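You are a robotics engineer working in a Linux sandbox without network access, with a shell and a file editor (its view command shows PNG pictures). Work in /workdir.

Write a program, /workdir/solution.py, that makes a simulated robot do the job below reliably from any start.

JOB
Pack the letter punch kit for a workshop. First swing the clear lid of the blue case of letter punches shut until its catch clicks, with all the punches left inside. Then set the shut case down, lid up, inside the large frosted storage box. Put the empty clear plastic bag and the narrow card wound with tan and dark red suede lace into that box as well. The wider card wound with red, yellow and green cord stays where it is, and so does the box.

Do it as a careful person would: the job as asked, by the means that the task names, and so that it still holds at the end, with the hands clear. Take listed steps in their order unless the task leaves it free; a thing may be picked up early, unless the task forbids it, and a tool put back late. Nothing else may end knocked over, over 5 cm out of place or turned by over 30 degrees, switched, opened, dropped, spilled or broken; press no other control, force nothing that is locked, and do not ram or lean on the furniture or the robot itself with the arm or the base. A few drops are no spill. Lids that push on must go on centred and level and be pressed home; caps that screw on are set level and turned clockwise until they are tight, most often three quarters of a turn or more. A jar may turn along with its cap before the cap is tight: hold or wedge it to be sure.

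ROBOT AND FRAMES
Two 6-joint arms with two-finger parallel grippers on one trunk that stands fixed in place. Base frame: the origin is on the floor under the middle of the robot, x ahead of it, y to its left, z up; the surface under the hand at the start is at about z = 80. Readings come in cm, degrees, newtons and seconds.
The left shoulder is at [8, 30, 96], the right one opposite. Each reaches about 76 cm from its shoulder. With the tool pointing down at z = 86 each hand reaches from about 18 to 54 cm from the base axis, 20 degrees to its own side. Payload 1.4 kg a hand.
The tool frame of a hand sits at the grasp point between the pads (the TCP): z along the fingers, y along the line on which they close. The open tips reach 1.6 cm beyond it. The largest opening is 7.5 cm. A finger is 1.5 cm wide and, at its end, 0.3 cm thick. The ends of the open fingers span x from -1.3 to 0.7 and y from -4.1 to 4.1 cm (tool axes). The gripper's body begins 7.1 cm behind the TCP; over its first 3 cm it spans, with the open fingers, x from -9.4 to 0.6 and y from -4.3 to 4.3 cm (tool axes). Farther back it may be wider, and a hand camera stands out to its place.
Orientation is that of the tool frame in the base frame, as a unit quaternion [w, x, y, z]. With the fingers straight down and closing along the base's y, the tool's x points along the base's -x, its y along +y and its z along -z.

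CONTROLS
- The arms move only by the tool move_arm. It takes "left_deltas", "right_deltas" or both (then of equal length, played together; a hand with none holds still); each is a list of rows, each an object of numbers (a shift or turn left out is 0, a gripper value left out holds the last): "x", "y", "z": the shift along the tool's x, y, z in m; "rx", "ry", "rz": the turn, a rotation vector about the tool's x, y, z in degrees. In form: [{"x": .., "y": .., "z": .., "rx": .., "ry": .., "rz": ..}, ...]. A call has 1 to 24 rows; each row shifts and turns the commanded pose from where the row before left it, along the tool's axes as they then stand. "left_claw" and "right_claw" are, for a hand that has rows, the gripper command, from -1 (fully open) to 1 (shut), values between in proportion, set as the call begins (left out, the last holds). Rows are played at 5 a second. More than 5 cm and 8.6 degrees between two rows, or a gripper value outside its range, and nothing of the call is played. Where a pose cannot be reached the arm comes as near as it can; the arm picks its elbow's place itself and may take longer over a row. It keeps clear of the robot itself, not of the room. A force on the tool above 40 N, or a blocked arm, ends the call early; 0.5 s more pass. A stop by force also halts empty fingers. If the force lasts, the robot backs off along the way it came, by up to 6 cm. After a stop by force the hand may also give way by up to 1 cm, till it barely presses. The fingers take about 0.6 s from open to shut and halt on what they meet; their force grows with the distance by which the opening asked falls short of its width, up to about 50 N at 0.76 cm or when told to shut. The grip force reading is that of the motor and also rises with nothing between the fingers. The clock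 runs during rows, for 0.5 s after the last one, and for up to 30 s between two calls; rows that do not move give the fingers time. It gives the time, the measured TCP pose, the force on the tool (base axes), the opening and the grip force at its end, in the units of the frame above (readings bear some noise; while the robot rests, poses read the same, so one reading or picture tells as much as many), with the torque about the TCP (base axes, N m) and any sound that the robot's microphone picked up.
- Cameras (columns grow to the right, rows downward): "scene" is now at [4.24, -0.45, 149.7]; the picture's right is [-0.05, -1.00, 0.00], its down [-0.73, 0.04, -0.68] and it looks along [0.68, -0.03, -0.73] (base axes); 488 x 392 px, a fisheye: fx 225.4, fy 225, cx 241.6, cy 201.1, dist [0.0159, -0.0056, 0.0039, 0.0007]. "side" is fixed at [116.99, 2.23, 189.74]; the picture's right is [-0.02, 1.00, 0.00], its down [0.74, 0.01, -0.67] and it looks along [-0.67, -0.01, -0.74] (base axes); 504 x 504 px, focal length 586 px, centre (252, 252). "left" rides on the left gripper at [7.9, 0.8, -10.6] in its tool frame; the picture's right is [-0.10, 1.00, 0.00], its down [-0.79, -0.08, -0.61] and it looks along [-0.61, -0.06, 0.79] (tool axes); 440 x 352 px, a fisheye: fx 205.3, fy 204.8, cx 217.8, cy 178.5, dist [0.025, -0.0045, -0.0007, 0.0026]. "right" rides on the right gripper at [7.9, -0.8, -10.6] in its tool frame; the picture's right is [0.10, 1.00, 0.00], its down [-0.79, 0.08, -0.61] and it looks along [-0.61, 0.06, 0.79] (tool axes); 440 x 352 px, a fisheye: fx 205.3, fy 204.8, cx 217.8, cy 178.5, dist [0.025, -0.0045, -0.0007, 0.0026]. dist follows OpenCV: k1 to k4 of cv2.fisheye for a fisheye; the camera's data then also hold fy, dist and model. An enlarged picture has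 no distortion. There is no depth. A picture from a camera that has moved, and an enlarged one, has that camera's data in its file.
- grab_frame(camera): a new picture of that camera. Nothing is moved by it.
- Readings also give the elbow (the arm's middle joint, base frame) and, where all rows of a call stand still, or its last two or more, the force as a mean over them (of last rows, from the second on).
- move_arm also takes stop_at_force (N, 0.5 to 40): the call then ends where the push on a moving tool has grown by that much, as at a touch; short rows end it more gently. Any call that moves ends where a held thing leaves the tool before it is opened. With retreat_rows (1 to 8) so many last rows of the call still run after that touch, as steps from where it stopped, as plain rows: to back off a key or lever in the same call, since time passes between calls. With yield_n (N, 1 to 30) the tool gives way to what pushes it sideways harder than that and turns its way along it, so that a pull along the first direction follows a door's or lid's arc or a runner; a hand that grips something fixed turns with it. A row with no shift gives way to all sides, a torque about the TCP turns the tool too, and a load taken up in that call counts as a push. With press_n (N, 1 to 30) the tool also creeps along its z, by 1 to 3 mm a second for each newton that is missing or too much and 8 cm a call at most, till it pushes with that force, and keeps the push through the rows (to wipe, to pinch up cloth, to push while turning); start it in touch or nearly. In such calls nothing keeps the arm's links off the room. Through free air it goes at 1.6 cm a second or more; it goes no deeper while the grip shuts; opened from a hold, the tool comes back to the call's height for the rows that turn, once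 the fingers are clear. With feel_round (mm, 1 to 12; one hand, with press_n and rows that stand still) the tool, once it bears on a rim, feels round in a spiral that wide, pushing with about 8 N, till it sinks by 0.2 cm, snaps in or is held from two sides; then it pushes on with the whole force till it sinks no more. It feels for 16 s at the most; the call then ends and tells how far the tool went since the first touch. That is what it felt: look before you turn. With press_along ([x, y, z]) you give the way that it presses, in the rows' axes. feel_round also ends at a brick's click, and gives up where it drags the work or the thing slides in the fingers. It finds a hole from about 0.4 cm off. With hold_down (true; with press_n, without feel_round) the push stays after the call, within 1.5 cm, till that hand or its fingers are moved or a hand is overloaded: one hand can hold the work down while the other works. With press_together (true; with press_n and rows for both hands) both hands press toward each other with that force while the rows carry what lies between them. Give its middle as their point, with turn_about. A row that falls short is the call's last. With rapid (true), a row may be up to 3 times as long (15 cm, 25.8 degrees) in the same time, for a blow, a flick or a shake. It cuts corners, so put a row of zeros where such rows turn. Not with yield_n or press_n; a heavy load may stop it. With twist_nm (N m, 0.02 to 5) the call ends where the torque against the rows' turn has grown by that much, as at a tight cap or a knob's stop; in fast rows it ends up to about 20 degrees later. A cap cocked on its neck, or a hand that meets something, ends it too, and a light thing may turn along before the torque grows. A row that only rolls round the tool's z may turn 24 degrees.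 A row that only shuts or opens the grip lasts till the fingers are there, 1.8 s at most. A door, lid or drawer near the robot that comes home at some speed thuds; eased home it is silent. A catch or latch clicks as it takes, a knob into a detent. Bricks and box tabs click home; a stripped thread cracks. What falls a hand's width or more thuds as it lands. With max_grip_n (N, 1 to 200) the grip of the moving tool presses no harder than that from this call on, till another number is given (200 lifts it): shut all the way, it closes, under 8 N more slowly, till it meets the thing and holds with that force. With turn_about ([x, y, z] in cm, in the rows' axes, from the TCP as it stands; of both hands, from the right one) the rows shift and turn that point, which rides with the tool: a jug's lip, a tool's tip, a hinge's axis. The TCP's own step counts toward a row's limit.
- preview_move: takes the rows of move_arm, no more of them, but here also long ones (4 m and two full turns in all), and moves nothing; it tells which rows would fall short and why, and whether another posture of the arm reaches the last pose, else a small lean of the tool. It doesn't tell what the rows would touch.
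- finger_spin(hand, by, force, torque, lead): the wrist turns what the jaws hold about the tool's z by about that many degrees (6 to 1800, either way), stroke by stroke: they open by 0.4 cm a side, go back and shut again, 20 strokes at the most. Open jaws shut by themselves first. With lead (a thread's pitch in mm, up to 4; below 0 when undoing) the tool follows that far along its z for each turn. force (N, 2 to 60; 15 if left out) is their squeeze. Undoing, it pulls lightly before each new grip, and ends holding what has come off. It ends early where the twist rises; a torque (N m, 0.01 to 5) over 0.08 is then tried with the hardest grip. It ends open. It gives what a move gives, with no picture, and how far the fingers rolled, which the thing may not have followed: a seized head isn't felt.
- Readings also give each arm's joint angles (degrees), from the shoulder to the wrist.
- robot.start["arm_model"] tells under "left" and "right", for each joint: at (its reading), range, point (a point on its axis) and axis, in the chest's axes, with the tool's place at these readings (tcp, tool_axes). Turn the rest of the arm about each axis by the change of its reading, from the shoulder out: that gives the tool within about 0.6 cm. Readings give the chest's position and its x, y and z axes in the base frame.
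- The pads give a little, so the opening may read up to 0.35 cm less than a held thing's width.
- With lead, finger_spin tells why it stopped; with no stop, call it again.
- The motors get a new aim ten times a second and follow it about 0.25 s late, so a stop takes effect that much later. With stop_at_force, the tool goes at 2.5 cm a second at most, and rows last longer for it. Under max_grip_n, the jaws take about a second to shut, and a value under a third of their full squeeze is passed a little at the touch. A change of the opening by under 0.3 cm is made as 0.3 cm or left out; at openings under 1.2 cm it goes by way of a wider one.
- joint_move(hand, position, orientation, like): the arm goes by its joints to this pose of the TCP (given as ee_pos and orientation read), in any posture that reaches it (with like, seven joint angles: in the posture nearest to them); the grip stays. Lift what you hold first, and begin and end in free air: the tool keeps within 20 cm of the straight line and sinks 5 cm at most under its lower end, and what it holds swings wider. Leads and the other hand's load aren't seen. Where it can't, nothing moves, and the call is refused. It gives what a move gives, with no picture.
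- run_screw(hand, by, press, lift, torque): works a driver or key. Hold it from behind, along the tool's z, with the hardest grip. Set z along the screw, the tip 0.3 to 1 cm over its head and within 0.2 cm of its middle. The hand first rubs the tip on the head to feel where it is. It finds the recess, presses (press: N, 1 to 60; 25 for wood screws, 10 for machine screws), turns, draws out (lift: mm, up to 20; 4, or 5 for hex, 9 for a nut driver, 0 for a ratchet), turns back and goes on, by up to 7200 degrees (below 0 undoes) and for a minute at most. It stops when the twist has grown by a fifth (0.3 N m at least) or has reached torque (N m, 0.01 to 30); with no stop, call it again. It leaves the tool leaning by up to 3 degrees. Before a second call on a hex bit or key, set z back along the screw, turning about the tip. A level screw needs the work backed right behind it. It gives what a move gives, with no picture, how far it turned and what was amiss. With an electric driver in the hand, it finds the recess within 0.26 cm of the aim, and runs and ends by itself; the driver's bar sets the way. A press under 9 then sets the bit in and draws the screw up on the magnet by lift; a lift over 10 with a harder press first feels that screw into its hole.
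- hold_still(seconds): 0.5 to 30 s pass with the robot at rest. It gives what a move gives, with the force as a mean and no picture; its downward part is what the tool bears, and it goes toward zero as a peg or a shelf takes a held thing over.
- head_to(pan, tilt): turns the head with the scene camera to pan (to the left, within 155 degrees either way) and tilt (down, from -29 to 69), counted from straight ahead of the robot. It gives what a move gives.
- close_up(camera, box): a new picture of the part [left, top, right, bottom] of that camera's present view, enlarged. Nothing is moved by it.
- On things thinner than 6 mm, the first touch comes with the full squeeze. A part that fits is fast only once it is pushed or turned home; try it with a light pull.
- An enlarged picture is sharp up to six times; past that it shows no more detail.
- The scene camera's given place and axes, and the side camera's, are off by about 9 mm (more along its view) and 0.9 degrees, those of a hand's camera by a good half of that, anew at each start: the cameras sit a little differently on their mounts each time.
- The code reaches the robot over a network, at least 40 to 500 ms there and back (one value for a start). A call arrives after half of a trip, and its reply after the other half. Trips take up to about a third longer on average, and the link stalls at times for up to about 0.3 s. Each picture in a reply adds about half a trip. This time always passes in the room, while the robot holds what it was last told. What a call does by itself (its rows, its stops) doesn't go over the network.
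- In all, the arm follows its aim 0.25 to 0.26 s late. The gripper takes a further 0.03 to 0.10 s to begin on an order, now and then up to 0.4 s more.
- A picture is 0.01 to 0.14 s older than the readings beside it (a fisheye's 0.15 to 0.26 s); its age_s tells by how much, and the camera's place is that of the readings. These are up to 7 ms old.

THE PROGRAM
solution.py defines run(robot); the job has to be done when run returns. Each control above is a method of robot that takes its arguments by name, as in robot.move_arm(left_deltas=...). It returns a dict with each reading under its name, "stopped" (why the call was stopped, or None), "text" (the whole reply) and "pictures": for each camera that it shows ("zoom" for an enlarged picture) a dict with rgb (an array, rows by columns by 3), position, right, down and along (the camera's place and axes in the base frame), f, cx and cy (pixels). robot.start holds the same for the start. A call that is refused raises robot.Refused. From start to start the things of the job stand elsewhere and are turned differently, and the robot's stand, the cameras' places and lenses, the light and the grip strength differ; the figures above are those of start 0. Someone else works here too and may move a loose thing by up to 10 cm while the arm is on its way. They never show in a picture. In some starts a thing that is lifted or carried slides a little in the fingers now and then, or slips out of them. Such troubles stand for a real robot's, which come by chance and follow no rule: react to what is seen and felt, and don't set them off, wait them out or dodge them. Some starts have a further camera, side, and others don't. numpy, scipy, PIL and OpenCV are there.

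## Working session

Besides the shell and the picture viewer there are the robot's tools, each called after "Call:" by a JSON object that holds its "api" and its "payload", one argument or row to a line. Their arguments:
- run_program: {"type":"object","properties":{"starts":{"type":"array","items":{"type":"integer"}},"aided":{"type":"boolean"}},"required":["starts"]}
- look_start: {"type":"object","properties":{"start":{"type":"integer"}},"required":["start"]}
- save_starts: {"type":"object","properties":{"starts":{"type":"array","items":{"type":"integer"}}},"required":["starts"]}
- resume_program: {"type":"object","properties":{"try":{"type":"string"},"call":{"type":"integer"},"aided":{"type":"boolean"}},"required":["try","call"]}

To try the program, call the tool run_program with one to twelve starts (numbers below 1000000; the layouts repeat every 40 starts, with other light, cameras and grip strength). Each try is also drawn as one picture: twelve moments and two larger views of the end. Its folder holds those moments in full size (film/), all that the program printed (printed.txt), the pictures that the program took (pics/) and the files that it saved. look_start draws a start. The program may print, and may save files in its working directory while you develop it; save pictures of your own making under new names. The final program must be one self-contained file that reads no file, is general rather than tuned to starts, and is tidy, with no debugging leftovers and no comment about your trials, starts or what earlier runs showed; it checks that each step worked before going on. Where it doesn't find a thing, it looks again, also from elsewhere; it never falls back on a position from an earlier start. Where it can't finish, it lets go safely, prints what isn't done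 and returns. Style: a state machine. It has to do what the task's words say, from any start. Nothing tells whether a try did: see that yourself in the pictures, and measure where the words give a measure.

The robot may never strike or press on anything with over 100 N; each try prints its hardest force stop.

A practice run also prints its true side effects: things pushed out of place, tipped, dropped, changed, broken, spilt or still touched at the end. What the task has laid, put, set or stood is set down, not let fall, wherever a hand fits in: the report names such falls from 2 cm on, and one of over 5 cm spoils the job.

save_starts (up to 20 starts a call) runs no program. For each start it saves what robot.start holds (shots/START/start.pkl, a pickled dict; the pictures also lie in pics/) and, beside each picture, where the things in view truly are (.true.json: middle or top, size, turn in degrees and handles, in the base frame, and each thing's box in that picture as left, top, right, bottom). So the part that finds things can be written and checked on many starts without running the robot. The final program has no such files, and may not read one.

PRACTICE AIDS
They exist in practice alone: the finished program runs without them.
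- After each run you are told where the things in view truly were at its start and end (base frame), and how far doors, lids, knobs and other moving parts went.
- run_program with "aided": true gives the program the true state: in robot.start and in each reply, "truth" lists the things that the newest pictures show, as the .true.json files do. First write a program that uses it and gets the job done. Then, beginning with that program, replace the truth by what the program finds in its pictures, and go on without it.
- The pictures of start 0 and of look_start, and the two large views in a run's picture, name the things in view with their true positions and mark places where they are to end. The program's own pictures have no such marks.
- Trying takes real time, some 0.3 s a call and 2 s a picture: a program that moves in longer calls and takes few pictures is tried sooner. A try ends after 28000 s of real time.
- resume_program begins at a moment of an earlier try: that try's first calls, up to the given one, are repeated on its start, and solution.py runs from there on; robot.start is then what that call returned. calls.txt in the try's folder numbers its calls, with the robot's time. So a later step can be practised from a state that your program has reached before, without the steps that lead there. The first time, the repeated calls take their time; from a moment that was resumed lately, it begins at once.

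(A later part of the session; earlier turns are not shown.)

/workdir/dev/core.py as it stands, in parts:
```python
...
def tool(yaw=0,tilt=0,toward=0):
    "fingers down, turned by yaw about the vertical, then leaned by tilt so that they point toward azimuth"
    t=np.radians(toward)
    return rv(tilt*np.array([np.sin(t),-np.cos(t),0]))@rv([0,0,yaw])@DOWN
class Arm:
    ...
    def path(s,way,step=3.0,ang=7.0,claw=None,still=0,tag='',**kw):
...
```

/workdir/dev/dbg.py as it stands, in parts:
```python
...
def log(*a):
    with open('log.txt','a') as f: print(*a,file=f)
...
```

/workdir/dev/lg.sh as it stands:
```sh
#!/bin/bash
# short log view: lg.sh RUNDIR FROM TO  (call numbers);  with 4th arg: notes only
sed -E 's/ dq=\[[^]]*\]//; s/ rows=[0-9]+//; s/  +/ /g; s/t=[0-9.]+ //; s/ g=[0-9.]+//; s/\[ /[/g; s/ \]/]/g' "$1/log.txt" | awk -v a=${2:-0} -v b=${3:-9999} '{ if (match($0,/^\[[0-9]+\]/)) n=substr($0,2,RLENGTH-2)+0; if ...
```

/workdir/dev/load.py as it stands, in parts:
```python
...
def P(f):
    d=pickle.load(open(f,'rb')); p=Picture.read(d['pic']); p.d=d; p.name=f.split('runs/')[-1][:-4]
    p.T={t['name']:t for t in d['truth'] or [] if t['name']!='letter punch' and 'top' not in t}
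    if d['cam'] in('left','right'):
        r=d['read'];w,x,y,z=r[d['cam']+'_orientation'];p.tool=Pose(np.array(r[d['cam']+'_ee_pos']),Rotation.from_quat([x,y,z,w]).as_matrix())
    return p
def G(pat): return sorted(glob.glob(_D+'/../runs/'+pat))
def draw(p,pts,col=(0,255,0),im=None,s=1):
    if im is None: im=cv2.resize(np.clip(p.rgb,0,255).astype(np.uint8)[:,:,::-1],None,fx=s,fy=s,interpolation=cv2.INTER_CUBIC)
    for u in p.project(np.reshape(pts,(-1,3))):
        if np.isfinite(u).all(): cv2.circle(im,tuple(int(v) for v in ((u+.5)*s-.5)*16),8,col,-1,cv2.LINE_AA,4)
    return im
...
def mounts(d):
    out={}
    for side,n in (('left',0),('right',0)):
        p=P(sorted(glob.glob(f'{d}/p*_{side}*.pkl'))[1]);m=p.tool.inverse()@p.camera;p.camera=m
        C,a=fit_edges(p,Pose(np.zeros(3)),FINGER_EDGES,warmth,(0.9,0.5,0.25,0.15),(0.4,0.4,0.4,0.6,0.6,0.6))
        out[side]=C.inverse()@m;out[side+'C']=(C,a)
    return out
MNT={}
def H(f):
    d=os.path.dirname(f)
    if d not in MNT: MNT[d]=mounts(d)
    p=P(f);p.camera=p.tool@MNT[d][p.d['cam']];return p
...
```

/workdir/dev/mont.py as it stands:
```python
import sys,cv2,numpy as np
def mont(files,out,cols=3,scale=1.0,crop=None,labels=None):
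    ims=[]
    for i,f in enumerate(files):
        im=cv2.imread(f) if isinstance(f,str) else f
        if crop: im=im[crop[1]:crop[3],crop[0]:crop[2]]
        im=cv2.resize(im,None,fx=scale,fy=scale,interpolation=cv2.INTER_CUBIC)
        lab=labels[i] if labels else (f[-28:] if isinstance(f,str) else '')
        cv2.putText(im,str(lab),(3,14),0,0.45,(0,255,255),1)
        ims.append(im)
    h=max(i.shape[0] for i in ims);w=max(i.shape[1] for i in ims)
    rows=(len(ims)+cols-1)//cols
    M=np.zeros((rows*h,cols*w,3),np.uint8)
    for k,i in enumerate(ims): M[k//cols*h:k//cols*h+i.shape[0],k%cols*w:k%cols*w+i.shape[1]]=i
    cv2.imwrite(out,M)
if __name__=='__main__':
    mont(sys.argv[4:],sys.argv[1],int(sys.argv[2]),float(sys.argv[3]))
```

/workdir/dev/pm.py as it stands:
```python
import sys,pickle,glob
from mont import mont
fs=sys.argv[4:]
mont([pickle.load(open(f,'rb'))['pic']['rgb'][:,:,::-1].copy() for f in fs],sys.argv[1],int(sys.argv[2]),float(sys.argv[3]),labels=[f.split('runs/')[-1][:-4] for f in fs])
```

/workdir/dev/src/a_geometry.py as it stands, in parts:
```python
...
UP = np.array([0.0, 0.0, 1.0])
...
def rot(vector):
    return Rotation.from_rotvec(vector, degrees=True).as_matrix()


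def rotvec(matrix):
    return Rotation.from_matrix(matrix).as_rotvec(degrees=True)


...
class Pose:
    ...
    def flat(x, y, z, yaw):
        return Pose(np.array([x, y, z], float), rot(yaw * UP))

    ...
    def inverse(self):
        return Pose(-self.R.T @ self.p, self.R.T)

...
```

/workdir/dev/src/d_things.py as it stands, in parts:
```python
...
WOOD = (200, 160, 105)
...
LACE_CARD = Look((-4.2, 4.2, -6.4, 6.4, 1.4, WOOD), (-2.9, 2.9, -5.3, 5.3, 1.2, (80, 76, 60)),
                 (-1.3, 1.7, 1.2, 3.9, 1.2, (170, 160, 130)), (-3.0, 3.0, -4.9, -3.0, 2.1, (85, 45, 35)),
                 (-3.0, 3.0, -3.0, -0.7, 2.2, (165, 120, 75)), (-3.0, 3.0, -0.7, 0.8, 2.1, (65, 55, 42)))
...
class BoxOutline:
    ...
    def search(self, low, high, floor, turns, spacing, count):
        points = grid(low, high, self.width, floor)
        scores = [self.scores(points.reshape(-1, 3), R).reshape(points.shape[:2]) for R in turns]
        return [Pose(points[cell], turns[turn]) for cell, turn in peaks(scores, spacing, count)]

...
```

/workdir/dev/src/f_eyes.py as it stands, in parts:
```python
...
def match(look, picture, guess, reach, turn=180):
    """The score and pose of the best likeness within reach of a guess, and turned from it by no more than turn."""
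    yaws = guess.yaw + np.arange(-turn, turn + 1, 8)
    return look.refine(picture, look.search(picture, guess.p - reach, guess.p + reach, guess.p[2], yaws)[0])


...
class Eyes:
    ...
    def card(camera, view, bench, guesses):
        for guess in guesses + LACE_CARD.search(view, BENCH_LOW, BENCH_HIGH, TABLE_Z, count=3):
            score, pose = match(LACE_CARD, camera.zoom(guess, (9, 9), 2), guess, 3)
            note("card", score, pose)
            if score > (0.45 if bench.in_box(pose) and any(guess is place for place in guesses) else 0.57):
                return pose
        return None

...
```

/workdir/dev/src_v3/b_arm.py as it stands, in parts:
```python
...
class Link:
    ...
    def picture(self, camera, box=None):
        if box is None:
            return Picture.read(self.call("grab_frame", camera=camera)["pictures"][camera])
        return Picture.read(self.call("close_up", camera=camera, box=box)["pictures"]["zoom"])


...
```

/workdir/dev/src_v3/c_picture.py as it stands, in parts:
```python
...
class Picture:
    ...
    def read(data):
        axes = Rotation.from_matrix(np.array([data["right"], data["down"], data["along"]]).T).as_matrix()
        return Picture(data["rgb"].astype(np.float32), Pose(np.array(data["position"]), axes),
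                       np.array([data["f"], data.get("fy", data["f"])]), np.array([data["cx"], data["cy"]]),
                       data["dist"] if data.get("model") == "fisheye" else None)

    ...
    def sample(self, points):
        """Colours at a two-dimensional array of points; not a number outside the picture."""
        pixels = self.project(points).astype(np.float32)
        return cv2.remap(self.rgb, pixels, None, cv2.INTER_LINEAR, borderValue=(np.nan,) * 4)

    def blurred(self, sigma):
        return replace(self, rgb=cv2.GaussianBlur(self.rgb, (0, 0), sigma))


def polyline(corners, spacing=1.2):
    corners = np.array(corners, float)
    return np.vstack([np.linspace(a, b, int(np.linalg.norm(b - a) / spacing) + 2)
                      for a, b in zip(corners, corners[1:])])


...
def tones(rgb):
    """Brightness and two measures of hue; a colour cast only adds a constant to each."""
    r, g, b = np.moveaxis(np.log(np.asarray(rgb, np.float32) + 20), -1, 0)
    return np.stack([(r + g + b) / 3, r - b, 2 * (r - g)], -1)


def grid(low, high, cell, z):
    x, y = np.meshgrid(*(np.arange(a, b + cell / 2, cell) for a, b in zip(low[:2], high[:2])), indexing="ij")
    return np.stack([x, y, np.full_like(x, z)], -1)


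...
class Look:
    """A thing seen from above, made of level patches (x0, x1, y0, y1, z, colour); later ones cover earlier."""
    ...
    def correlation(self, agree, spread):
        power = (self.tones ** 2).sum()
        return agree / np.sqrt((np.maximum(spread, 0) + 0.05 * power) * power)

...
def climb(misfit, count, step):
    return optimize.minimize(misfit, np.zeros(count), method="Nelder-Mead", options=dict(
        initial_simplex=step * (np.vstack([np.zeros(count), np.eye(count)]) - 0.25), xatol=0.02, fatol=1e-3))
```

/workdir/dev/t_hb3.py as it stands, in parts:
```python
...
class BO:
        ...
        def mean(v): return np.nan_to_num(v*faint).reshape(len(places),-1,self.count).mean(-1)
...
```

```bash
cd /workdir; W=170 dev/lg.sh runs/021_start112 255 312; cd dev; ls ../runs/021_start112/p{28,29,30,31}*.pkl ../runs/021_start119/p11*.pkl | sed 's/.*runs.//' | tr '\n' ' '
```

```text
[255] left p=[37.93, -1.07, 81.82] lag=[0.1 0.47 1.61] [-0.2 -0.9 0.3] w=5.92 
 > set down [0.02 0.03 0.09]
== RELEASE
[256] left p=[37.94, -1.09, 81.86] lag=[0.11 0.45 0.34] [-0.2 -0.9 0.3] w=5.92 
[257] left p=[37.84, -0.99, 81.87] lag=[0.01 0.55 0.35] [0.2 -0.5 0.3] w=7.24 
[258] left p=[37.66, -0.74, 84.57] lag=[-0.17 0.8 -0.85] [1. 0.5 0.2] w=7.24 
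== SURVEY
[259] left p=[37.8, -0.9, 95.33] lag=[-0.03 0.64 -0.67] [0.9 0.4 0.2] w=7.24 
[260] left p=[29.89, 29.39, 99.05] lag=[0.06 0.29 0.05] [0.5 -0. 0.3] w=7.24 
[261] left p=[3.7, 53.99, 99.07] lag=[-0.19 0.09 0.07] [0. -0.2 -0.1] w=7.24 
[262] pic scene TRUTH CARD [[37.6, -2.0, 81.2], 0.0, 0]
 > box 0.88 <46.86 -29.75 80.76 y-19.4>
 > case 0.59 <49.36 -24.85 80.30 y-22.0> 0.72 <50.50 -25.18 80.30 y160.2> 0.78
 > card 0.74 <37.48 -0.18 80.00 y1.5>
 > bag 0.49 <70.25 47.57 80.00 y0.0>
 > film 0.22 <46.49 -38.40 80.30 y0.0>
== DECIDE
== PLAN
 > plan card 1.40 1.40
[266] right p=[3.77, -54.07, 99.07] lag=[-0.11 -0.24 0.14] [-0.5 0. 0.] w=7.44 
== SIGHT_BOX
[267] right p=[30.28, -27.27, 98.93] lag=[-0.43 -0.27 0.05] [-0.3 0. 0.2] w=7.44 
[268] right p=[48.58, -25.34, 97.33] lag=[-0.46 0.06 0.33] [-0.3 -0.5 0.9] w=7.44 
 > hand box 0.72 <46.80 -31.71 79.58 y-22.0>
== APPROACH card right src [37.5 -0.2 80.] 1 tgt [44.4 -38.7 80.3] 161 box tilt 25
[271] right p=[40.83, -12.83, 96.66] lag=[-0.33 -0.42 0.16] [-0.2 0. -0.5] w=7.44 
[272] right p=[36.73, -3.19, 96.19] lag=[-0.27 -0.54 0.19] [-0.2 -0.1 -0.7] w=7.44 
 > hand wide 0.65 <36.53 -5.10 80.00 y0.6>
== RECOVER
== SURVEY
[276] right p=[29.75, -28.93, 98.87] lag=[-0.14 -0.11 -0.13] [-0.6 0.1 0.1] w=7.44 
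[277] right p=[3.84, -54.05, 99.16] lag=[-0.05 -0.13 0.16] [-0.2 -0.1 0.2] w=7.44 
 > box 0.87 <46.85 -29.74 80.76 y-19.3>
 > case 0.59 <49.33 -24.85 80.30 y-22.2> 0.72 <50.49 -25.20 80.30 y160.2> 0.78
 > card 0.74 <37.48 -0.17 80.00 y1.6>
 > bag 0.49 <70.29 47.54 80.00 y0.0>
 > film 0.22 <46.29 -38.65 80.30 y0.0>
== DECIDE
== PLAN
 > plan card 1.38 1.38
[282] right p=[3.83, -54.08, 99.18] lag=[-0.01 -0.03 0.02] [-0.2 0. -0.] w=7.44 
== SIGHT_BOX
[283] right p=[30.48, -27.23, 98.94] lag=[-0.26 -0.25 0.07] [-0.1 0.2 0.] w=7.44 
[284] right p=[48.92, -25.48, 97.25] lag=[-0.12 -0.09 0.25] [-0.1 -0.1 0.5] w=7.44 
 > hand box 0.73 <46.87 -31.74 79.65 y-22.0>
== APPROACH card right src [37.5 -0.2 80.] 2 tgt [44.4 -38.7 80.3] 161 box tilt 25
[287] right p=[41.07, -12.8, 96.79] lag=[-0.09 -0.39 0.29] [-0. -0.1 -0.5] w=7.44 
[288] right p=[37.11, -3.01, 96.39] lag=[0.11 -0.37 0.39] [0.3 -0.3 -0.4] w=7.44 
 > hand wide 0.65 <36.51 -5.05 80.00 y0.2>
 > hand card 0.65 <36.48 -5.04 80.00 y0.7>
[292] right p=[36.71, -7.08, 88.7] lag=[0.21 -0.04 0.65] [-0.2 -0.4 -0.2] w=7.44 
== ALIGN
 > hand card 0.47 <36.82 -5.54 80.00 y1.1>
 > align 4.20 -0.13 [0.13 -0.45 -3.24] [0.25 0.36 0.6]
[295] right p=[36.83, -7.58, 85.39] lag=[0.18 -0.09 0.58] [0.1 -0.8 -0.1] w=7.44 
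 > hand card 0.41 <37.09 -5.59 80.00 y-0.0>
 > align 1.60 -0.26 [0.26 -0.01 0.06] [-0.32 0.44 -1.24]
== GRASP
[298] right p=[36.92, -7.6, 84.3] lag=[0.13 -0.1 0.59] [0. -0.9 -0.1] w=7.44 
[299] right p=[37.02, -7.62, 83.2] lag=[0.15 -0.13 0.59] [0. -0.9 -0.1] w=7.44 
[300] right p=[37.03, -7.66, 82.1] lag=[0.12 -0.18 0.59] [-0.1 -0.8 0.] w=7.44 
[301] right p=[37.01, -7.68, 81.91] lag=[0.1 -0.2 0.4] [-0.1 -0.6 -0.] w=5.96 
 > grasped [-0.08 -2.09 1.91]
== LIFT
[302] right p=[36.86, -7.82, 96.72] lag=[-0.05 -0.34 -0.78] [-0.8 0.7 0.1] w=5.96 
[303] right p=[36.85, -7.81, 97.73] lag=[-0.06 -0.33 -0.55] [-0.8 0.5 0.1] w=5.96 
== CARRY
[304] right p=[39.95, -21.19, 98.31] lag=[-0.12 -0.11 0.03] [0.1 -0.1 0.7] w=5.96 
[305] right p=[44.18, -38.18, 98.37] lag=[-0.05 0.08 0.09] [0.4 -0.1 0.5] w=5.96 
[306] pic scene [238, 118, 397, 252] TRUTH CARD [[42.5, -41.9, 97.1], 153.0, 17]
 > box moved 0.74 0.74 <47.03 -29.76 80.60 y-19.4>
== SET_DOWN
[307] right p=[44.43, -38.34, 85.65] lag=[0. 0. 0.] [0. 0. 0.] w=3.36 stopped in row 14 (right hand): the held thing left the tool; the commanded pose is now the measured
== RECOVER
[309] right p=[44.43, -38.35, 85.65] lag=[0. -0.01 0.] [0. 0. 0.] w=3.96 
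== SURVEY
[310] right p=[44.29, -38.36, 95.26] lag=[-0.14 -0.02 -0.74] [0.1 1.1 -0.] w=3.96 
[311] right p=[30.62, -35.1, 98.61] lag=[0.08 -0.05 -0.1] [-0. -0. -0.2] w=3.96 
[312] right p=[3.84, -53.73, 98.89] lag=[-0.05 0.19 -0.11] [0.2 -0. 0.1] w=3.96 
021_start112/p280_scene.pkl 021_start112/p281_scene.pkl 021_start112/p286_right.pkl 021_start112/p290_right.pkl 021_start112/p291_right.pkl 021_start112/p294_right.pkl 021_start112/p297_right.pkl 021_start112/p306_scene.pkl 021_start112/p313_scene.pkl 021_start112/p314_scene.pkl 021_start112/p315_scene.pkl 021_start112/p316_scene.pkl 021_start112/p317_scene.pkl 021_start112/p318_scene.pkl 021_start119/p114_scene.pkl 021_start119/p115_scene.pkl 021_start119/p116_scene.pkl 021_start119/p117_scene.pkl 021_start119/p118_scene.pkl 021_start119/p119_scene.pkl 
```

```bash
cd /workdir/dev; python3 pm.py view/a.png 4 0.9 ../runs/021_start112/p{290,291,294,297}_right.pkl ../runs/021_start112/p{306,316}_scene.pkl ../runs/021_start119/p11{4,5}_scene.pkl
```

```text
(no output)
```

View /workdir/dev/view/a.png

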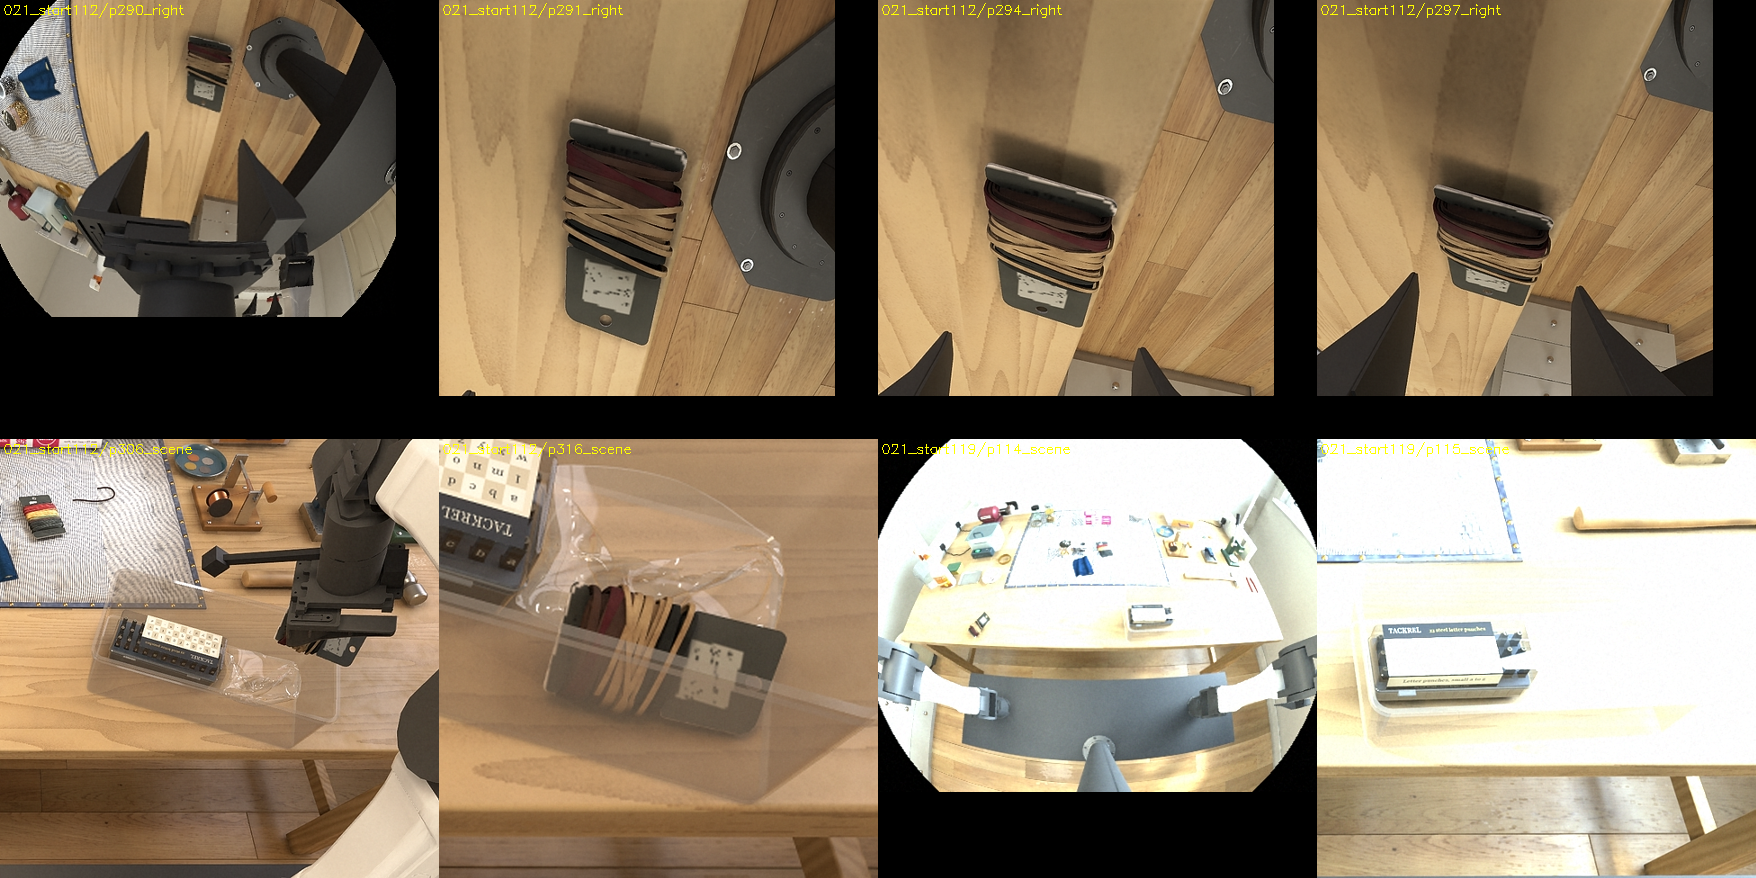

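```bash
cd /workdir; grep -E "> bag" runs/021_start119/log.txt; cd dev; cat > t_card2.py <<'EOF'
from load import *
import re
rows=[]
for d in G('0[12][0-9]_start*'):
    if not os.path.exists(d+'/log.txt') or int(d.split('runs/')[-1][:3]) not in (16,17,20,21): continue
    L=open(d+'/log.txt').read().split('\n');card=None;cur=None;zs={'left':[],'right':[]};side=None
    t0=[t for t in P(sorted(glob.glob(d+'/p*_scene.pkl'))[0]).T.values() if t['name']=='suede lace card']
    for i,l in enumerate(L):
        m=re.search(r'CARD \[\[([\d.-]+), ([\d.-]+), ([\d.-]+)\], ([\d.-]+)(?:, (\d+))?',l)
        if m: card=[float(v or 0) for v in m.groups()]
        m=re.match(r'\[\d+\] t=[\d.]+ (left|right) rows=\d+ p=\[([^\]]*)\]',l)
        if m: side=m.group(1);tool=np.array([float(v) for v in m.group(2).split(',')])
        if l.startswith('== APPROACH'): cur=dict(tilt=int(l.split()[-1]),looks=[],side=l.split()[3],box='box' in l) if ' card ' in l else None
        if cur is None: continue
        m=re.match(r'\s+> hand card ([\d.-]+) <([\d.-]+) ([\d.-]+) ([\d.-]+) y([\d.-]+)',l)
        if m:
            v=[float(x) for x in m.groups()];R=rot(card[3]*UP);e=R.T@np.r_[v[1]-card[0],v[2]-card[1],0];cur['looks'].append((v[0],e[0],e[1]));cur['R']=R;cur['card']=card
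        m=re.match(r'\s+> grasped \[([^\]]*)\]',l)
        if m: cur['g']=[float(v) for v in m.group(1).split()];cur['face']=None
        if '> box moved' in l and 'g' in cur:
            e=rot(card[3]*UP).T@(tool-card[:3]);cur['held']=(e[1],e[2],card[4])
        if l.startswith('== RELEASE') or l.startswith('== RECOVER'):
            if 'g' in cur:
                p=P([f for f in sorted(glob.glob(d+f'/p*_{cur["side"]}.pkl')) if int(f.split('/p')[-1][:3])<=n][-1])
                s=np.sign((cur['R'].T@(p.camera.p-p.tool.p))[1]);ray=p.camera.p-np.array(cur['card'][:3]);el=np.degrees(np.arcsin(ray[2]/np.linalg.norm(ray)))
                cur['s']=s;cur['el']=el;cur['name']=d.split('/')[-1];rows.append(cur)
            cur=None
        m=re.match(r'\[(\d+)\]',l)
        if m and cur is not None and 'g' not in cur: n=int(m.group(1))
rows.sort(key=lambda r:(r['s'],r['tilt']))
for r in rows:
    if 'held' in r: print(r['name'][4:],r['side'][0],'tilt',r['tilt'],'cam',int(r['s']),'el',int(r['el']),'err-along',np.round([l[2] for l in r['looks']],1),'sc',r['looks'][-1][0],'g',round(r['g'][1],1),'held',np.round(r['held'],1),'diff',round(r['held'][0]-r['g'][1],1))
EOF
python3 t_card2.py
```

```text
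   > bag 0.75 <66.76 63.79 80.00 y0.0>
   > bag 0.82 <67.02 64.29 80.00 y0.0>
   > bag 0.82 <66.98 64.31 80.00 y0.0>
start27 r tilt -5 cam -1 el 61 err-along [-0.5 -0.5 -0.6] sc 0.67 g -1.0 held [-1.2  0.6  4. ] diff -0.2
start19 r tilt 0 cam -1 el 62 err-along [0.9 0.9 0.9] sc 0.69 g -1.0 held [-1.   0.6  2. ] diff -0.0
start20 r tilt 0 cam -1 el 58 err-along [-0.6 -0.6 -0.5] sc 0.68 g -1.1 held [-1.2  0.4  5. ] diff -0.1
start25 r tilt 0 cam -1 el 58 err-along [-0.3 -0.3 -0.3] sc 0.65 g -1.0 held [-1.7  0.4  1. ] diff -0.7
start28 r tilt 0 cam -1 el 59 err-along [0.1 0.1 0.1] sc 0.72 g -0.9 held [-1.   0.3  2. ] diff -0.1
start33 r tilt 0 cam -1 el 57 err-along [-0.6 -0.6 -0.7] sc 0.71 g -0.9 held [-1.1  0.5  3. ] diff -0.2
start9 r tilt 0 cam -1 el 63 err-along [2.5 1.8 1.6] sc 0.76 g -0.9 held [-1.   0.8  5. ] diff -0.2
start100 r tilt 0 cam -1 el 57 err-along [-0.8 -0.6 -0.5] sc 0.63 g -0.9 held [-1.3  0.4  4. ] diff -0.3
start113 r tilt 0 cam -1 el 58 err-along [-0.3 -0.4 -0.6] sc 0.7 g -1.0 held [-1.2  0.5  3. ] diff -0.2
start19 r tilt 5 cam -1 el 56 err-along [0.8 0.7 0.8] sc 0.67 g -1.0 held [-1.3  0.7  5. ] diff -0.3
start15 r tilt 20 cam -1 el 40 err-along [-0.7 -0.6 -0.7] sc 0.62 g -2.0 held [-2.8  0.5  0. ] diff -0.8
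start7 r tilt 20 cam -1 el 39 err-along [-0.8 -0.9 -0.9] sc 0.63 g -1.8 held [-2.2  0.8  0. ] diff -0.4
start8 r tilt 20 cam -1 el 38 err-along [-1.2 -1.5 -1.7] sc 0.57 g -2.0 held [-2.6  0.8  2. ] diff -0.5
start9 r tilt 20 cam -1 el 43 err-along [2.2 1.5 1.3] sc 0.7 g -1.9 held [-1.4  1.1  3. ] diff 0.6
start17 r tilt 20 cam -1 el 40 err-along [-0.4 -0.4 -0.5] sc 0.59 g -2.0 held [-2.7  0.5  1. ] diff -0.7
start104 r tilt 20 cam -1 el 40 err-along [-0.9 -1.1 -1.3] sc 0.64 g -2.0 held [-2.   0.8  3. ] diff -0.1
start105 r tilt 20 cam -1 el 40 err-along [-0.3 -0.4 -0.6] sc 0.66 g -1.9 held [-2.5  0.7  0. ] diff -0.6
start114 r tilt 20 cam -1 el 43 err-along [1.7 1.1 0.9] sc 0.7 g -2.1 held [-1.7  0.9  6. ] diff 0.3
start16 r tilt 25 cam -1 el 37 err-along [-0.2 -0.1 -0.4] sc 0.71 g -1.9 held [-1.9  0.8  2. ] diff 0.0
start18 r tilt 25 cam -1 el 36 err-along [-0.9 -0.7 -0.7] sc 0.54 g -2.0 held [-2.6  0.9  9. ] diff -0.6
start24 r tilt 25 cam -1 el 34 err-along [-0.9 -1.2 -1.4] sc 0.6 g -1.9 held [-2.5  0.6  1. ] diff -0.6
start45 r tilt 25 cam -1 el 35 err-along [-0.9 -1.3 -1.4] sc 0.54 g -2.0 held [-2.6  1.   6. ] diff -0.5
start29 r tilt 25 cam -1 el 36 err-along [-0.3 -0.5 -0.5] sc 0.54 g -1.9 held [-2.1  1.   5. ] diff -0.1
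start32 r tilt 25 cam -1 el 33 err-along [-3.1 -3.1 -3. ] sc 0.46 g -0.9 held [-2.  1. 17.] diff -1.0
start34 r tilt 25 cam -1 el 41 err-along [1.8 1.7 1.6] sc 0.64 g -1.9 held [-1.   0.7  5. ] diff 0.9
start101 r tilt 25 cam -1 el 38 err-along [ 0.3  0.1 -0. ] sc 0.64 g -2.0 held [-1.6  0.7  6. ] diff 0.4
start103 r tilt 25 cam -1 el 37 err-along [-0.9 -0.9 -1. ] sc 0.54 g -0.9 held [-1.4  0.5  4. ] diff -0.6
start107 r tilt 25 cam -1 el 35 err-along [-0.8 -1.1 -1.1] sc 0.51 g -2.0 held [-2.7  0.9  2. ] diff -0.8
start108 r tilt 25 cam -1 el 39 err-along [-0.1 -0.2 -0.3] sc 0.53 g -0.9 held [-1.3  0.7  3. ] diff -0.4
start111 r tilt 25 cam -1 el 40 err-along [0.3 0.5 0.4] sc 0.7 g -1.1 held [-1.3  0.4  3. ] diff -0.3
start92 r tilt 25 cam -1 el 35 err-along [-1.2 -1.3 -1.5] sc 0.55 g -2.0 held [-2.7  0.8  2. ] diff -0.8
start110 r tilt 25 cam -1 el 39 err-along [1.5 1.  0.7] sc 0.71 g -1.8 held [-1.9  0.7  1. ] diff -0.1
start112 r tilt 25 cam -1 el 30 err-along [-3.  -3.5 -3.6] sc 0.41 g -2.1 held [-4.1  1.3 17. ] diff -2.0
start115 r tilt 25 cam -1 el 37 err-along [-1.1 -1.4 -1.6] sc 0.66 g -1.0 held [-1.1  0.9  3. ] diff -0.1
start120 r tilt 25 cam -1 el 35 err-along [-0.5 -0.9 -0.9] sc 0.64 g -1.9 held [-1.9  0.7  1. ] diff -0.0
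start121 r tilt 25 cam -1 el 37 err-along [-0.3 -0.4 -0.5] sc 0.64 g -1.9 held [-1.4  1.1  1. ] diff 0.4
start122 r tilt 25 cam -1 el 36 err-along [-0.  -0.1 -0.4] sc 0.66 g -2.0 held [-2.4  0.7  2. ] diff -0.3
start57 r tilt 0 cam 1 el 59 err-along [ 0.  -0.1 -0.1] sc 0.65 g -0.9 held [  0.9   1.1 168. ] diff 1.8
start30 r tilt 0 cam 1 el 59 err-along [1.5 1.1 1. ] sc 0.72 g 0.0 held [0.2 0.7 2. ] diff 0.2
start102 r tilt 0 cam 1 el 63 err-along [-0.6 -0.9 -1.1] sc 0.77 g -0.1 held [-0.4  0.2  5. ] diff -0.3
start116 r tilt 0 cam 1 el 62 err-along [-0.3 -0.4 -0.4] sc 0.73 g -0.1 held [0.1 0.5 1. ] diff 0.2
start118 r tilt 0 cam 1 el 63 err-along [-0.6 -0.6 -0.6] sc 0.76 g 0.0 held [0.2 0.6 2. ] diff 0.2
```

```bash
cd /workdir/dev; cat > t_expo.py <<'EOF'
from load import *
out=[]
for d in G('0[12][0-9]_start*'):
    fs=sorted(glob.glob(d+'/p*_scene.pkl'))
    if not fs or int(d.split('runs/')[-1][:3])<15: continue
    p=P(fs[0]);c=np.nanmedian(p.sample(grid((36,-10),(50,40),1.0,80.0)).reshape(-1,3),0)
    hs=[]
    for s in ('left','right'):
        f=[f for f in sorted(glob.glob(d+f'/p*_{s}.pkl'))][2:3]
        if f: q=P(f[0]);hs.append(np.percentile(q.rgb[60:200,120:320].reshape(-1,3),60,axis=0).round())
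    out.append((c[2],d.split('/')[-1],c.round(),hs))
out.sort(key=lambda o:o[0])
for o in out[:3]+out[-8:]: print(*o[1:])
print(len(out), sorted(int(h[2]) for o in out for h in o[3])[-8:])
EOF
python3 t_expo.py
```

```text
020_start104 [137. 106.  67.] [array([131., 108.,  78.], dtype=float32), array([146., 114.,  77.], dtype=float32)]
015_start3 [159. 121.  76.] [array([146., 126.,  91.], dtype=float32), array([151., 133., 103.], dtype=float32)]
015_start52 [137. 114.  78.] [array([117., 101.,  78.], dtype=float32), array([163., 139., 107.], dtype=float32)]
018_start35 [185. 153. 110.] [array([195., 160., 126.], dtype=float32), array([144., 114.,  84.], dtype=float32)]
016_start19 [208. 162. 111.] [array([196., 153., 112.], dtype=float32), array([170., 141., 103.], dtype=float32)]
017_start19 [208. 162. 111.] [array([196., 153., 112.], dtype=float32), array([191., 158., 117.], dtype=float32)]
021_start115 [200. 163. 114.] [array([166., 139., 104.], dtype=float32), array([184., 149., 108.], dtype=float32)]
020_start108 [225. 175. 115.] [array([220., 173., 119.], dtype=float32), array([178., 149., 107.], dtype=float32)]
015_start47 [204. 164. 115.] [array([175., 151., 127.], dtype=float32), array([174., 140.,  99.], dtype=float32)]
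021_start120 [188. 155. 117.] [array([141., 122.,  96.], dtype=float32), array([208., 173., 127.], dtype=float32)]
021_start119 [254. 254. 233.] [array([188., 156., 119.], dtype=float32), array([196., 157., 112.], dtype=float32)]
65 [129, 129, 131, 132, 136, 137, 143, 153]
```

```bash
cd /workdir/dev; cat > /tmp/o.py <<'EOF'
import sys; sys.path.insert(0,'/workdir/dev')
from load import *
ims=[]
for n,v in ((290,(36.51,-5.05,0.2)),(291,(36.48,-5.04,0.7)),(294,(36.82,-5.54,1.1)),(297,(37.09,-5.59,0))):
    p=H(f'/workdir/runs/021_start112/p{n}_right.pkl');im=None
    for pose,col in ((Pose.flat(v[0],v[1],80,v[2]),(0,255,0)),(Pose.flat(37.6,-2,80,0),(0,0,255))):
        im=draw(p,pose(np.vstack([polyline([(-3.2,-5.6,1.2),(3.2,-5.6,1.2),(3.2,5.6,1.2),(-3.2,5.6,1.2),(-3.2,-5.6,1.2)],0.3),polyline([(-3,-3,2.2),(3,-3,2.2)],0.3),polyline([(-3,-0.7,2.2),(3,-0.7,2.2)],0.3)])),col,im)
    ims.append(im);print(p.tool.p,p.camera.p)
m=MNT['/workdir/runs/021_start112'];C,a=m['rightC'];print(C.p,rotvec(C.R),a)
m=mounts('/workdir/runs/017_start32');C,a=m['rightC'];print(C.p,rotvec(C.R),a)
mont(ims,'view/a.png',4,1.0)
EOF
python3 /tmp/o.py; grep -h -E "hand label|hand box" ../runs/021_start112/log.txt ../runs/017_start32/log.txt| cut -c1-90
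```

```text
[37.11 -3.01 96.39] [ 37.47644075 -11.45827976 107.17062701]
[37.11 -3.01 96.39] [ 37.47644075 -11.45827976 107.17062701]
[36.71 -7.09 88.69] [ 37.47057911 -19.01215419  95.39920169]
[36.83 -7.59 85.39] [ 37.73442652 -19.56761431  91.98153978]
[ 0.04028485 -0.03568228  0.54155312] [ 0.11940293  0.5486468  -0.05725611] 1.0
[-0.14171038  0.24478216 -0.5067119 ] [-0.13928321 -0.17870722  0.31585415] 0.8921568627450981
   > hand label 0.98 <47.08 1.51 79.32 y-0.9 t[2.7 2.8]>
   > hand label 0.88 <47.46 0.97 79.51 y-0.7 t[1.2 2.6]>
   > hand label 0.98 <47.59 0.93 79.51 y-0.7 t[1.1 2.5]>
   > hand label 0.97 <47.64 0.87 79.50 y-0.8 t[1.  2.5]>
   > hand label 0.98 <47.63 0.74 79.48 y-0.8 t[0.9 2.6]>
   > hand label 0.97 <47.59 0.70 79.48 y-0.9 t[0.9 2.7]>
   > hand box 0.68 <47.01 -33.00 79.57 y-21.4>
   > hand label 0.71 <44.77 -4.29 79.40 y101.1 t[ 5.2 -0.1]>
   > hand label 0.86 <45.44 -4.19 79.26 y101.0 t[ 5.5 -0.1]>
   > hand label 0.88 <45.59 -4.12 79.32 y100.9 t[ 5.4 -0.2]>
   > hand label 0.88 <45.75 -4.13 79.34 y101.0 t[5.4 0.3]>
   > hand label 0.88 <45.80 -4.07 79.30 y101.0 t[5.3 0.3]>
   > hand box 0.75 <46.74 -31.61 79.40 y-21.9>
   > hand box 0.72 <46.80 -31.71 79.58 y-22.0>
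   > hand box 0.73 <46.87 -31.74 79.65 y-22.0>
   > hand label 0.80 <47.19 1.51 79.41 y-1.2 t[2.7 2.7]>
   > hand label 0.91 <47.52 1.01 79.57 y-1.0 t[1.1 2.3]>
   > hand label 0.90 <47.61 0.89 79.53 y-1.1 t[0.9 2.5]>
   > hand label 0.81 <47.57 0.79 79.51 y-1.2 t[0.8 2.7]>
   > hand label 0.81 <47.54 0.68 79.47 y-1.2 t[0.7 2.8]>
   > hand box 0.73 <47.64 -32.17 79.70 y-21.9>
   > hand label 0.67 <46.33 -1.18 79.22 y102.3 t[ 5.1 -0.1]>
   > hand label 0.84 <46.88 -0.94 79.34 y102.3 t[ 5.2 -0.1]>
   > hand label 0.95 <47.20 -0.93 79.40 y102.2 t[5.  0.2]>
   > hand label 0.92 <47.30 -0.96 79.46 y102.2 t[5.  0.3]>
   > hand label 0.88 <47.32 -0.95 79.45 y102.2 t[5.  0.4]>
   > hand label 0.84 <47.38 -0.96 79.45 y102.2 t[4.9 0.6]>
   > hand box 0.56 <47.49 -30.40 79.19 y-21.7>
   > hand box 0.53 <47.35 -30.78 79.09 y-21.6>
```

View /workdir/dev/view/a.png

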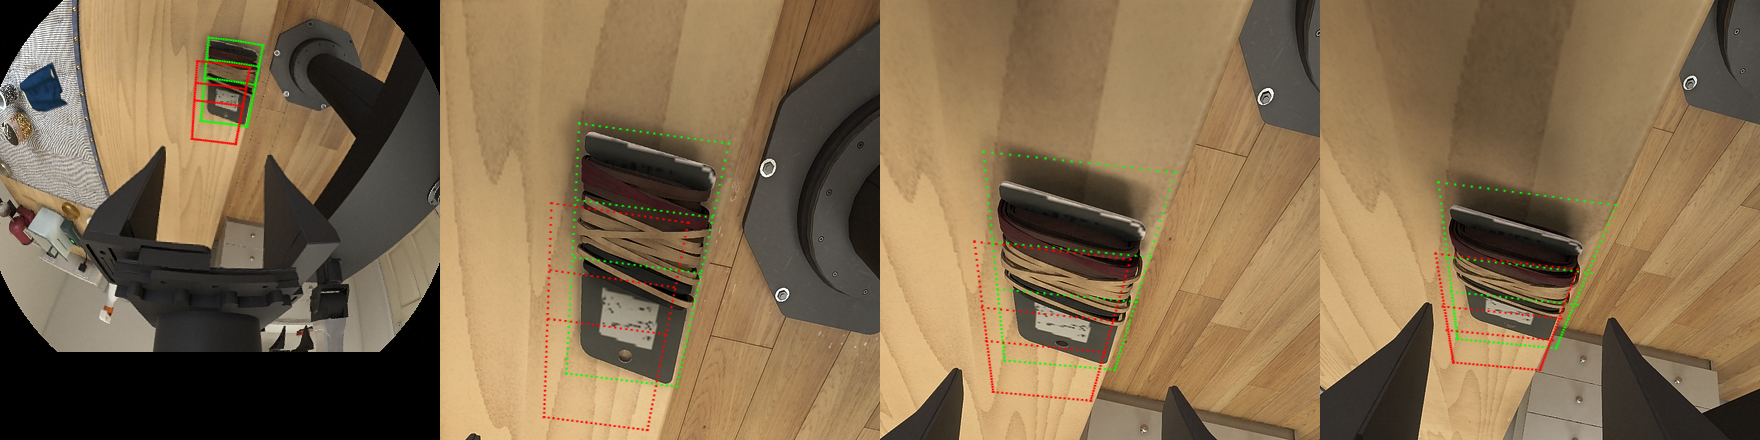

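```bash
cd /workdir/dev; cat > t_card3.py <<'EOF'
from load import *
import re
def looks(runs=(16,17,20,21)):
    out=[]
    for d in G('0[12][0-9]_start*'):
        if not os.path.exists(d+'/log.txt') or int(d.split('runs/')[-1][:3]) not in runs: continue
        L=open(d+'/log.txt').read().split('\n');card=None;cur=None
        for i,l in enumerate(L):
            m=re.search(r'CARD \[\[([\d.-]+), ([\d.-]+), ([\d.-]+)\], ([\d.-]+)(?:, (\d+))?',l)
            if m: card=[float(v or 0) for v in m.groups()]
            m=re.match(r'\[\d+\] t=[\d.]+ (left|right) rows=\d+ p=\[([^\]]*)\]',l)
            if m: tool=np.array([float(v) for v in m.group(2).split(',')])
            if l.startswith('== APPROACH'):
                cur=dict(name=d.split('/')[-1],tilt=int(l.split()[-1]),looks=[],side=l.split()[3]) if ' card ' in l else None
                if cur: out.append(cur)
            if cur is None: continue
            m=re.match(r'\s+> hand card ([\d.-]+) <([\d.-]+) ([\d.-]+) ([\d.-]+) y([\d.-]+)',l)
            if m:
                v=[float(x) for x in m.groups()];n=int(re.match(r'\[(\d+)\]',L[i-1]).group(1))
                cur['looks'].append((f'{d}/p{n:03d}_{cur["side"]}.pkl',Pose.flat(*v[1:]),v[0]));cur['card']=card
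            if '> grasped' in l: cur['tool']=tool
            if '> box moved' in l and 'tool' in cur:
                cur['held']=(*(rot(card[3]*UP).T@(tool-card[:3])),card[4]);cur=None
    return [c for c in out if len(c['looks'])>=2]
if __name__=='__main__':
    C=looks();ims=[]
    for c in [c for c in C if c['tilt']<=0][:24:2]:
        f,pose,s=c['looks'][0];p=H(f)
        im=np.nan_to_num(p.sample(pose(grid((-4.5,-7),(4.5,7),0.033,1.2)))).clip(0,255).astype(np.uint8)[:,:,::-1].copy()
        for x in range(-4,5):
            for y in range(-7,8): cv2.circle(im,(int((y+7)/0.033),int((x+4.5)/0.033)),2 if x*y else 3,(0,255,0),-1)
        ims.append(im)
    mont(ims,'view/a.png',4,1.0);print(len(C))
EOF
python3 t_card3.py
```

```text
92
```

View /workdir/dev/view/a.png

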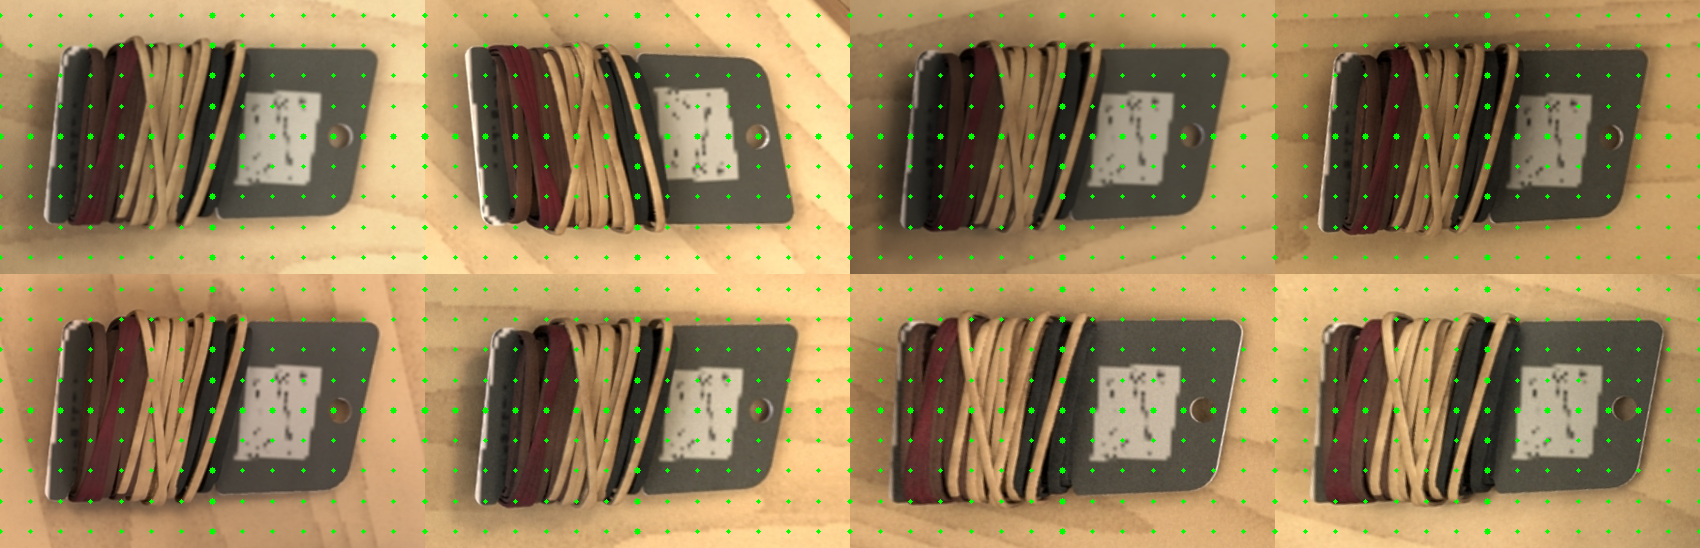

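```bash
cd /workdir/dev; cat > t_card4.py <<'EOF'
from t_card3 import *
from multiprocessing import Pool
C=[c for c in looks() if 'held' in c and c['held'][3]<90]
LOOKS={'old':LACE_CARD,
 'b':Look((-4.2, 4.2, -6.6, 6.4, 1.4, WOOD), (-2.8, 2.8, -1, 5.0, 1.0, (80, 76, 60)),(-2.9, 2.9, -5.3, -1, 1.7, (70, 66, 52)),
                 (-1.4, 1.5, 1.1, 3.5, 1.0, (170, 160, 130)), (-2.9, 2.9, -4.4, -2.7, 2.1, (85, 45, 35)),
                 (-3.0, 3.0, -2.7, -0.6, 2.1, (165, 120, 75)), (-3.0, 3.0, -0.6, 0.7, 1.8, (65, 55, 42)))}
def refine(self,picture,pose,prior):
    smooth=picture.blurred(0.15*picture.focal[0]/np.linalg.norm(pose.p-picture.camera.p))
    ray=pose([0,-1,1.6])-picture.camera.p;ray/=ray[2]
    def moved(c): return (pose@Pose.flat(c[0],c[1],0,8*c[2])).moved(ray*c[3])
    def misfit(c):
        seen=tones(smooth.sample(moved(c)(self.points)[None]))[0]
        seen=np.nan_to_num(seen-np.nan_to_num(seen).sum(0)/max(np.isfinite(seen[:,0]).sum(),1))
        return -self.correlation((seen*self.tones).sum(),(seen**2).sum())+prior*c[3]**2
    fit=climb(misfit,4,0.5);return -fit.fun,moved(fit.x)
def one(c):
    out={}
    ps=[(H(f),pose) for f,pose,s in c['looks'][:3]]
    for k,look in LOOKS.items():
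        for prior in (10,0.03,0.003):
            r=[refine(look,p,pose,prior) for p,pose in ps]
            out[k,prior]=[[*(c['held'][:3]-q.inverse()(c['tool'])+[0,0,1.2]),q.p[2]-80,s] for s,q in r]
    return out
if __name__=='__main__':
    cv2.setNumThreads(1)
    C=[c for c in C if len(c['looks'])==3]
    with Pool(2) as pool: R=pool.map(one,C)
    for k in R[0]:
        A=np.array([r[k] for r in R])
        for i in range(3): print(k,'look',i,'x %.2f±%.2f'%(A[:,i,0].mean(),A[:,i,0].std()),'y %.2f±%.2f [%.1f %.1f]'%(A[:,i,1].mean(),A[:,i,1].std(),A[:,i,1].min(),A[:,i,1].max()),'z %.2f±%.2f'%(A[:,i,2].mean(),A[:,i,2].std()),'dz %.2f±%.2f'%(A[:,i,3].mean(),A[:,i,3].std()),'score %.2f min %.2f'%(A[:,i,4].mean(),A[:,i,4].min()))
EOF
OMP_NUM_THREADS=1 python3 t_card4.py
```

```text
('old', 10) look 0 x -0.06±0.31 y 0.01±0.60 [-1.4 1.4] z -0.11±0.26 dz -0.00±0.00 score 0.72 min 0.62
('old', 10) look 1 x 0.09±0.28 y -0.16±0.53 [-1.9 1.1] z -0.11±0.26 dz -0.00±0.00 score 0.67 min 0.47
('old', 10) look 2 x 0.09±0.30 y -0.26±0.48 [-2.0 0.9] z -0.11±0.26 dz -0.00±0.00 score 0.64 min 0.41
('old', 0.03) look 0 x -0.05±0.30 y 0.19±0.56 [-1.2 1.5] z -0.50±0.25 dz -0.39±0.17 score 0.72 min 0.64
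('old', 0.03) look 1 x 0.09±0.30 y 0.24±0.44 [-1.1 1.2] z -0.63±0.24 dz -0.51±0.23 score 0.69 min 0.50
('old', 0.03) look 2 x 0.08±0.32 y 0.23±0.42 [-0.9 1.3] z -0.63±0.26 dz -0.52±0.26 score 0.66 min 0.44
('old', 0.003) look 0 x -0.09±0.28 y 0.56±0.52 [-0.9 1.6] z -1.31±0.52 dz -1.20±0.58 score 0.74 min 0.67
('old', 0.003) look 1 x 0.04±0.30 y 0.71±0.40 [-0.1 1.5] z -1.22±0.49 dz -1.11±0.59 score 0.71 min 0.56
('old', 0.003) look 2 x 0.02±0.34 y 0.71±0.47 [-0.2 1.6] z -1.10±0.49 dz -0.99±0.57 score 0.68 min 0.49
('b', 10) look 0 x -0.01±0.31 y 0.04±0.57 [-1.3 1.4] z -0.11±0.26 dz 0.00±0.00 score 0.76 min 0.71
('b', 10) look 1 x 0.14±0.29 y -0.12±0.51 [-1.7 1.1] z -0.11±0.26 dz -0.00±0.00 score 0.73 min 0.59
('b', 10) look 2 x 0.14±0.31 y -0.20±0.51 [-1.9 1.0] z -0.11±0.26 dz -0.00±0.00 score 0.69 min 0.51
('b', 0.03) look 0 x -0.00±0.31 y 0.04±0.54 [-1.2 1.3] z -0.05±0.24 dz 0.06±0.18 score 0.76 min 0.71
('b', 0.03) look 1 x 0.14±0.29 y -0.07±0.39 [-1.2 0.6] z -0.13±0.22 dz -0.02±0.24 score 0.73 min 0.61
('b', 0.03) look 2 x 0.14±0.32 y -0.12±0.38 [-1.3 0.7] z -0.16±0.24 dz -0.05±0.27 score 0.70 min 0.53
('b', 0.003) look 0 x 0.01±0.31 y 0.06±0.51 [-1.2 1.1] z 0.03±0.42 dz 0.14±0.47 score 0.76 min 0.71
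('b', 0.003) look 1 x 0.14±0.30 y -0.00±0.33 [-0.6 0.6] z -0.17±0.39 dz -0.06±0.48 score 0.73 min 0.62
('b', 0.003) look 2 x 0.13±0.32 y -0.04±0.36 [-0.8 0.7] z -0.22±0.38 dz -0.11±0.47 score 0.70 min 0.54
```

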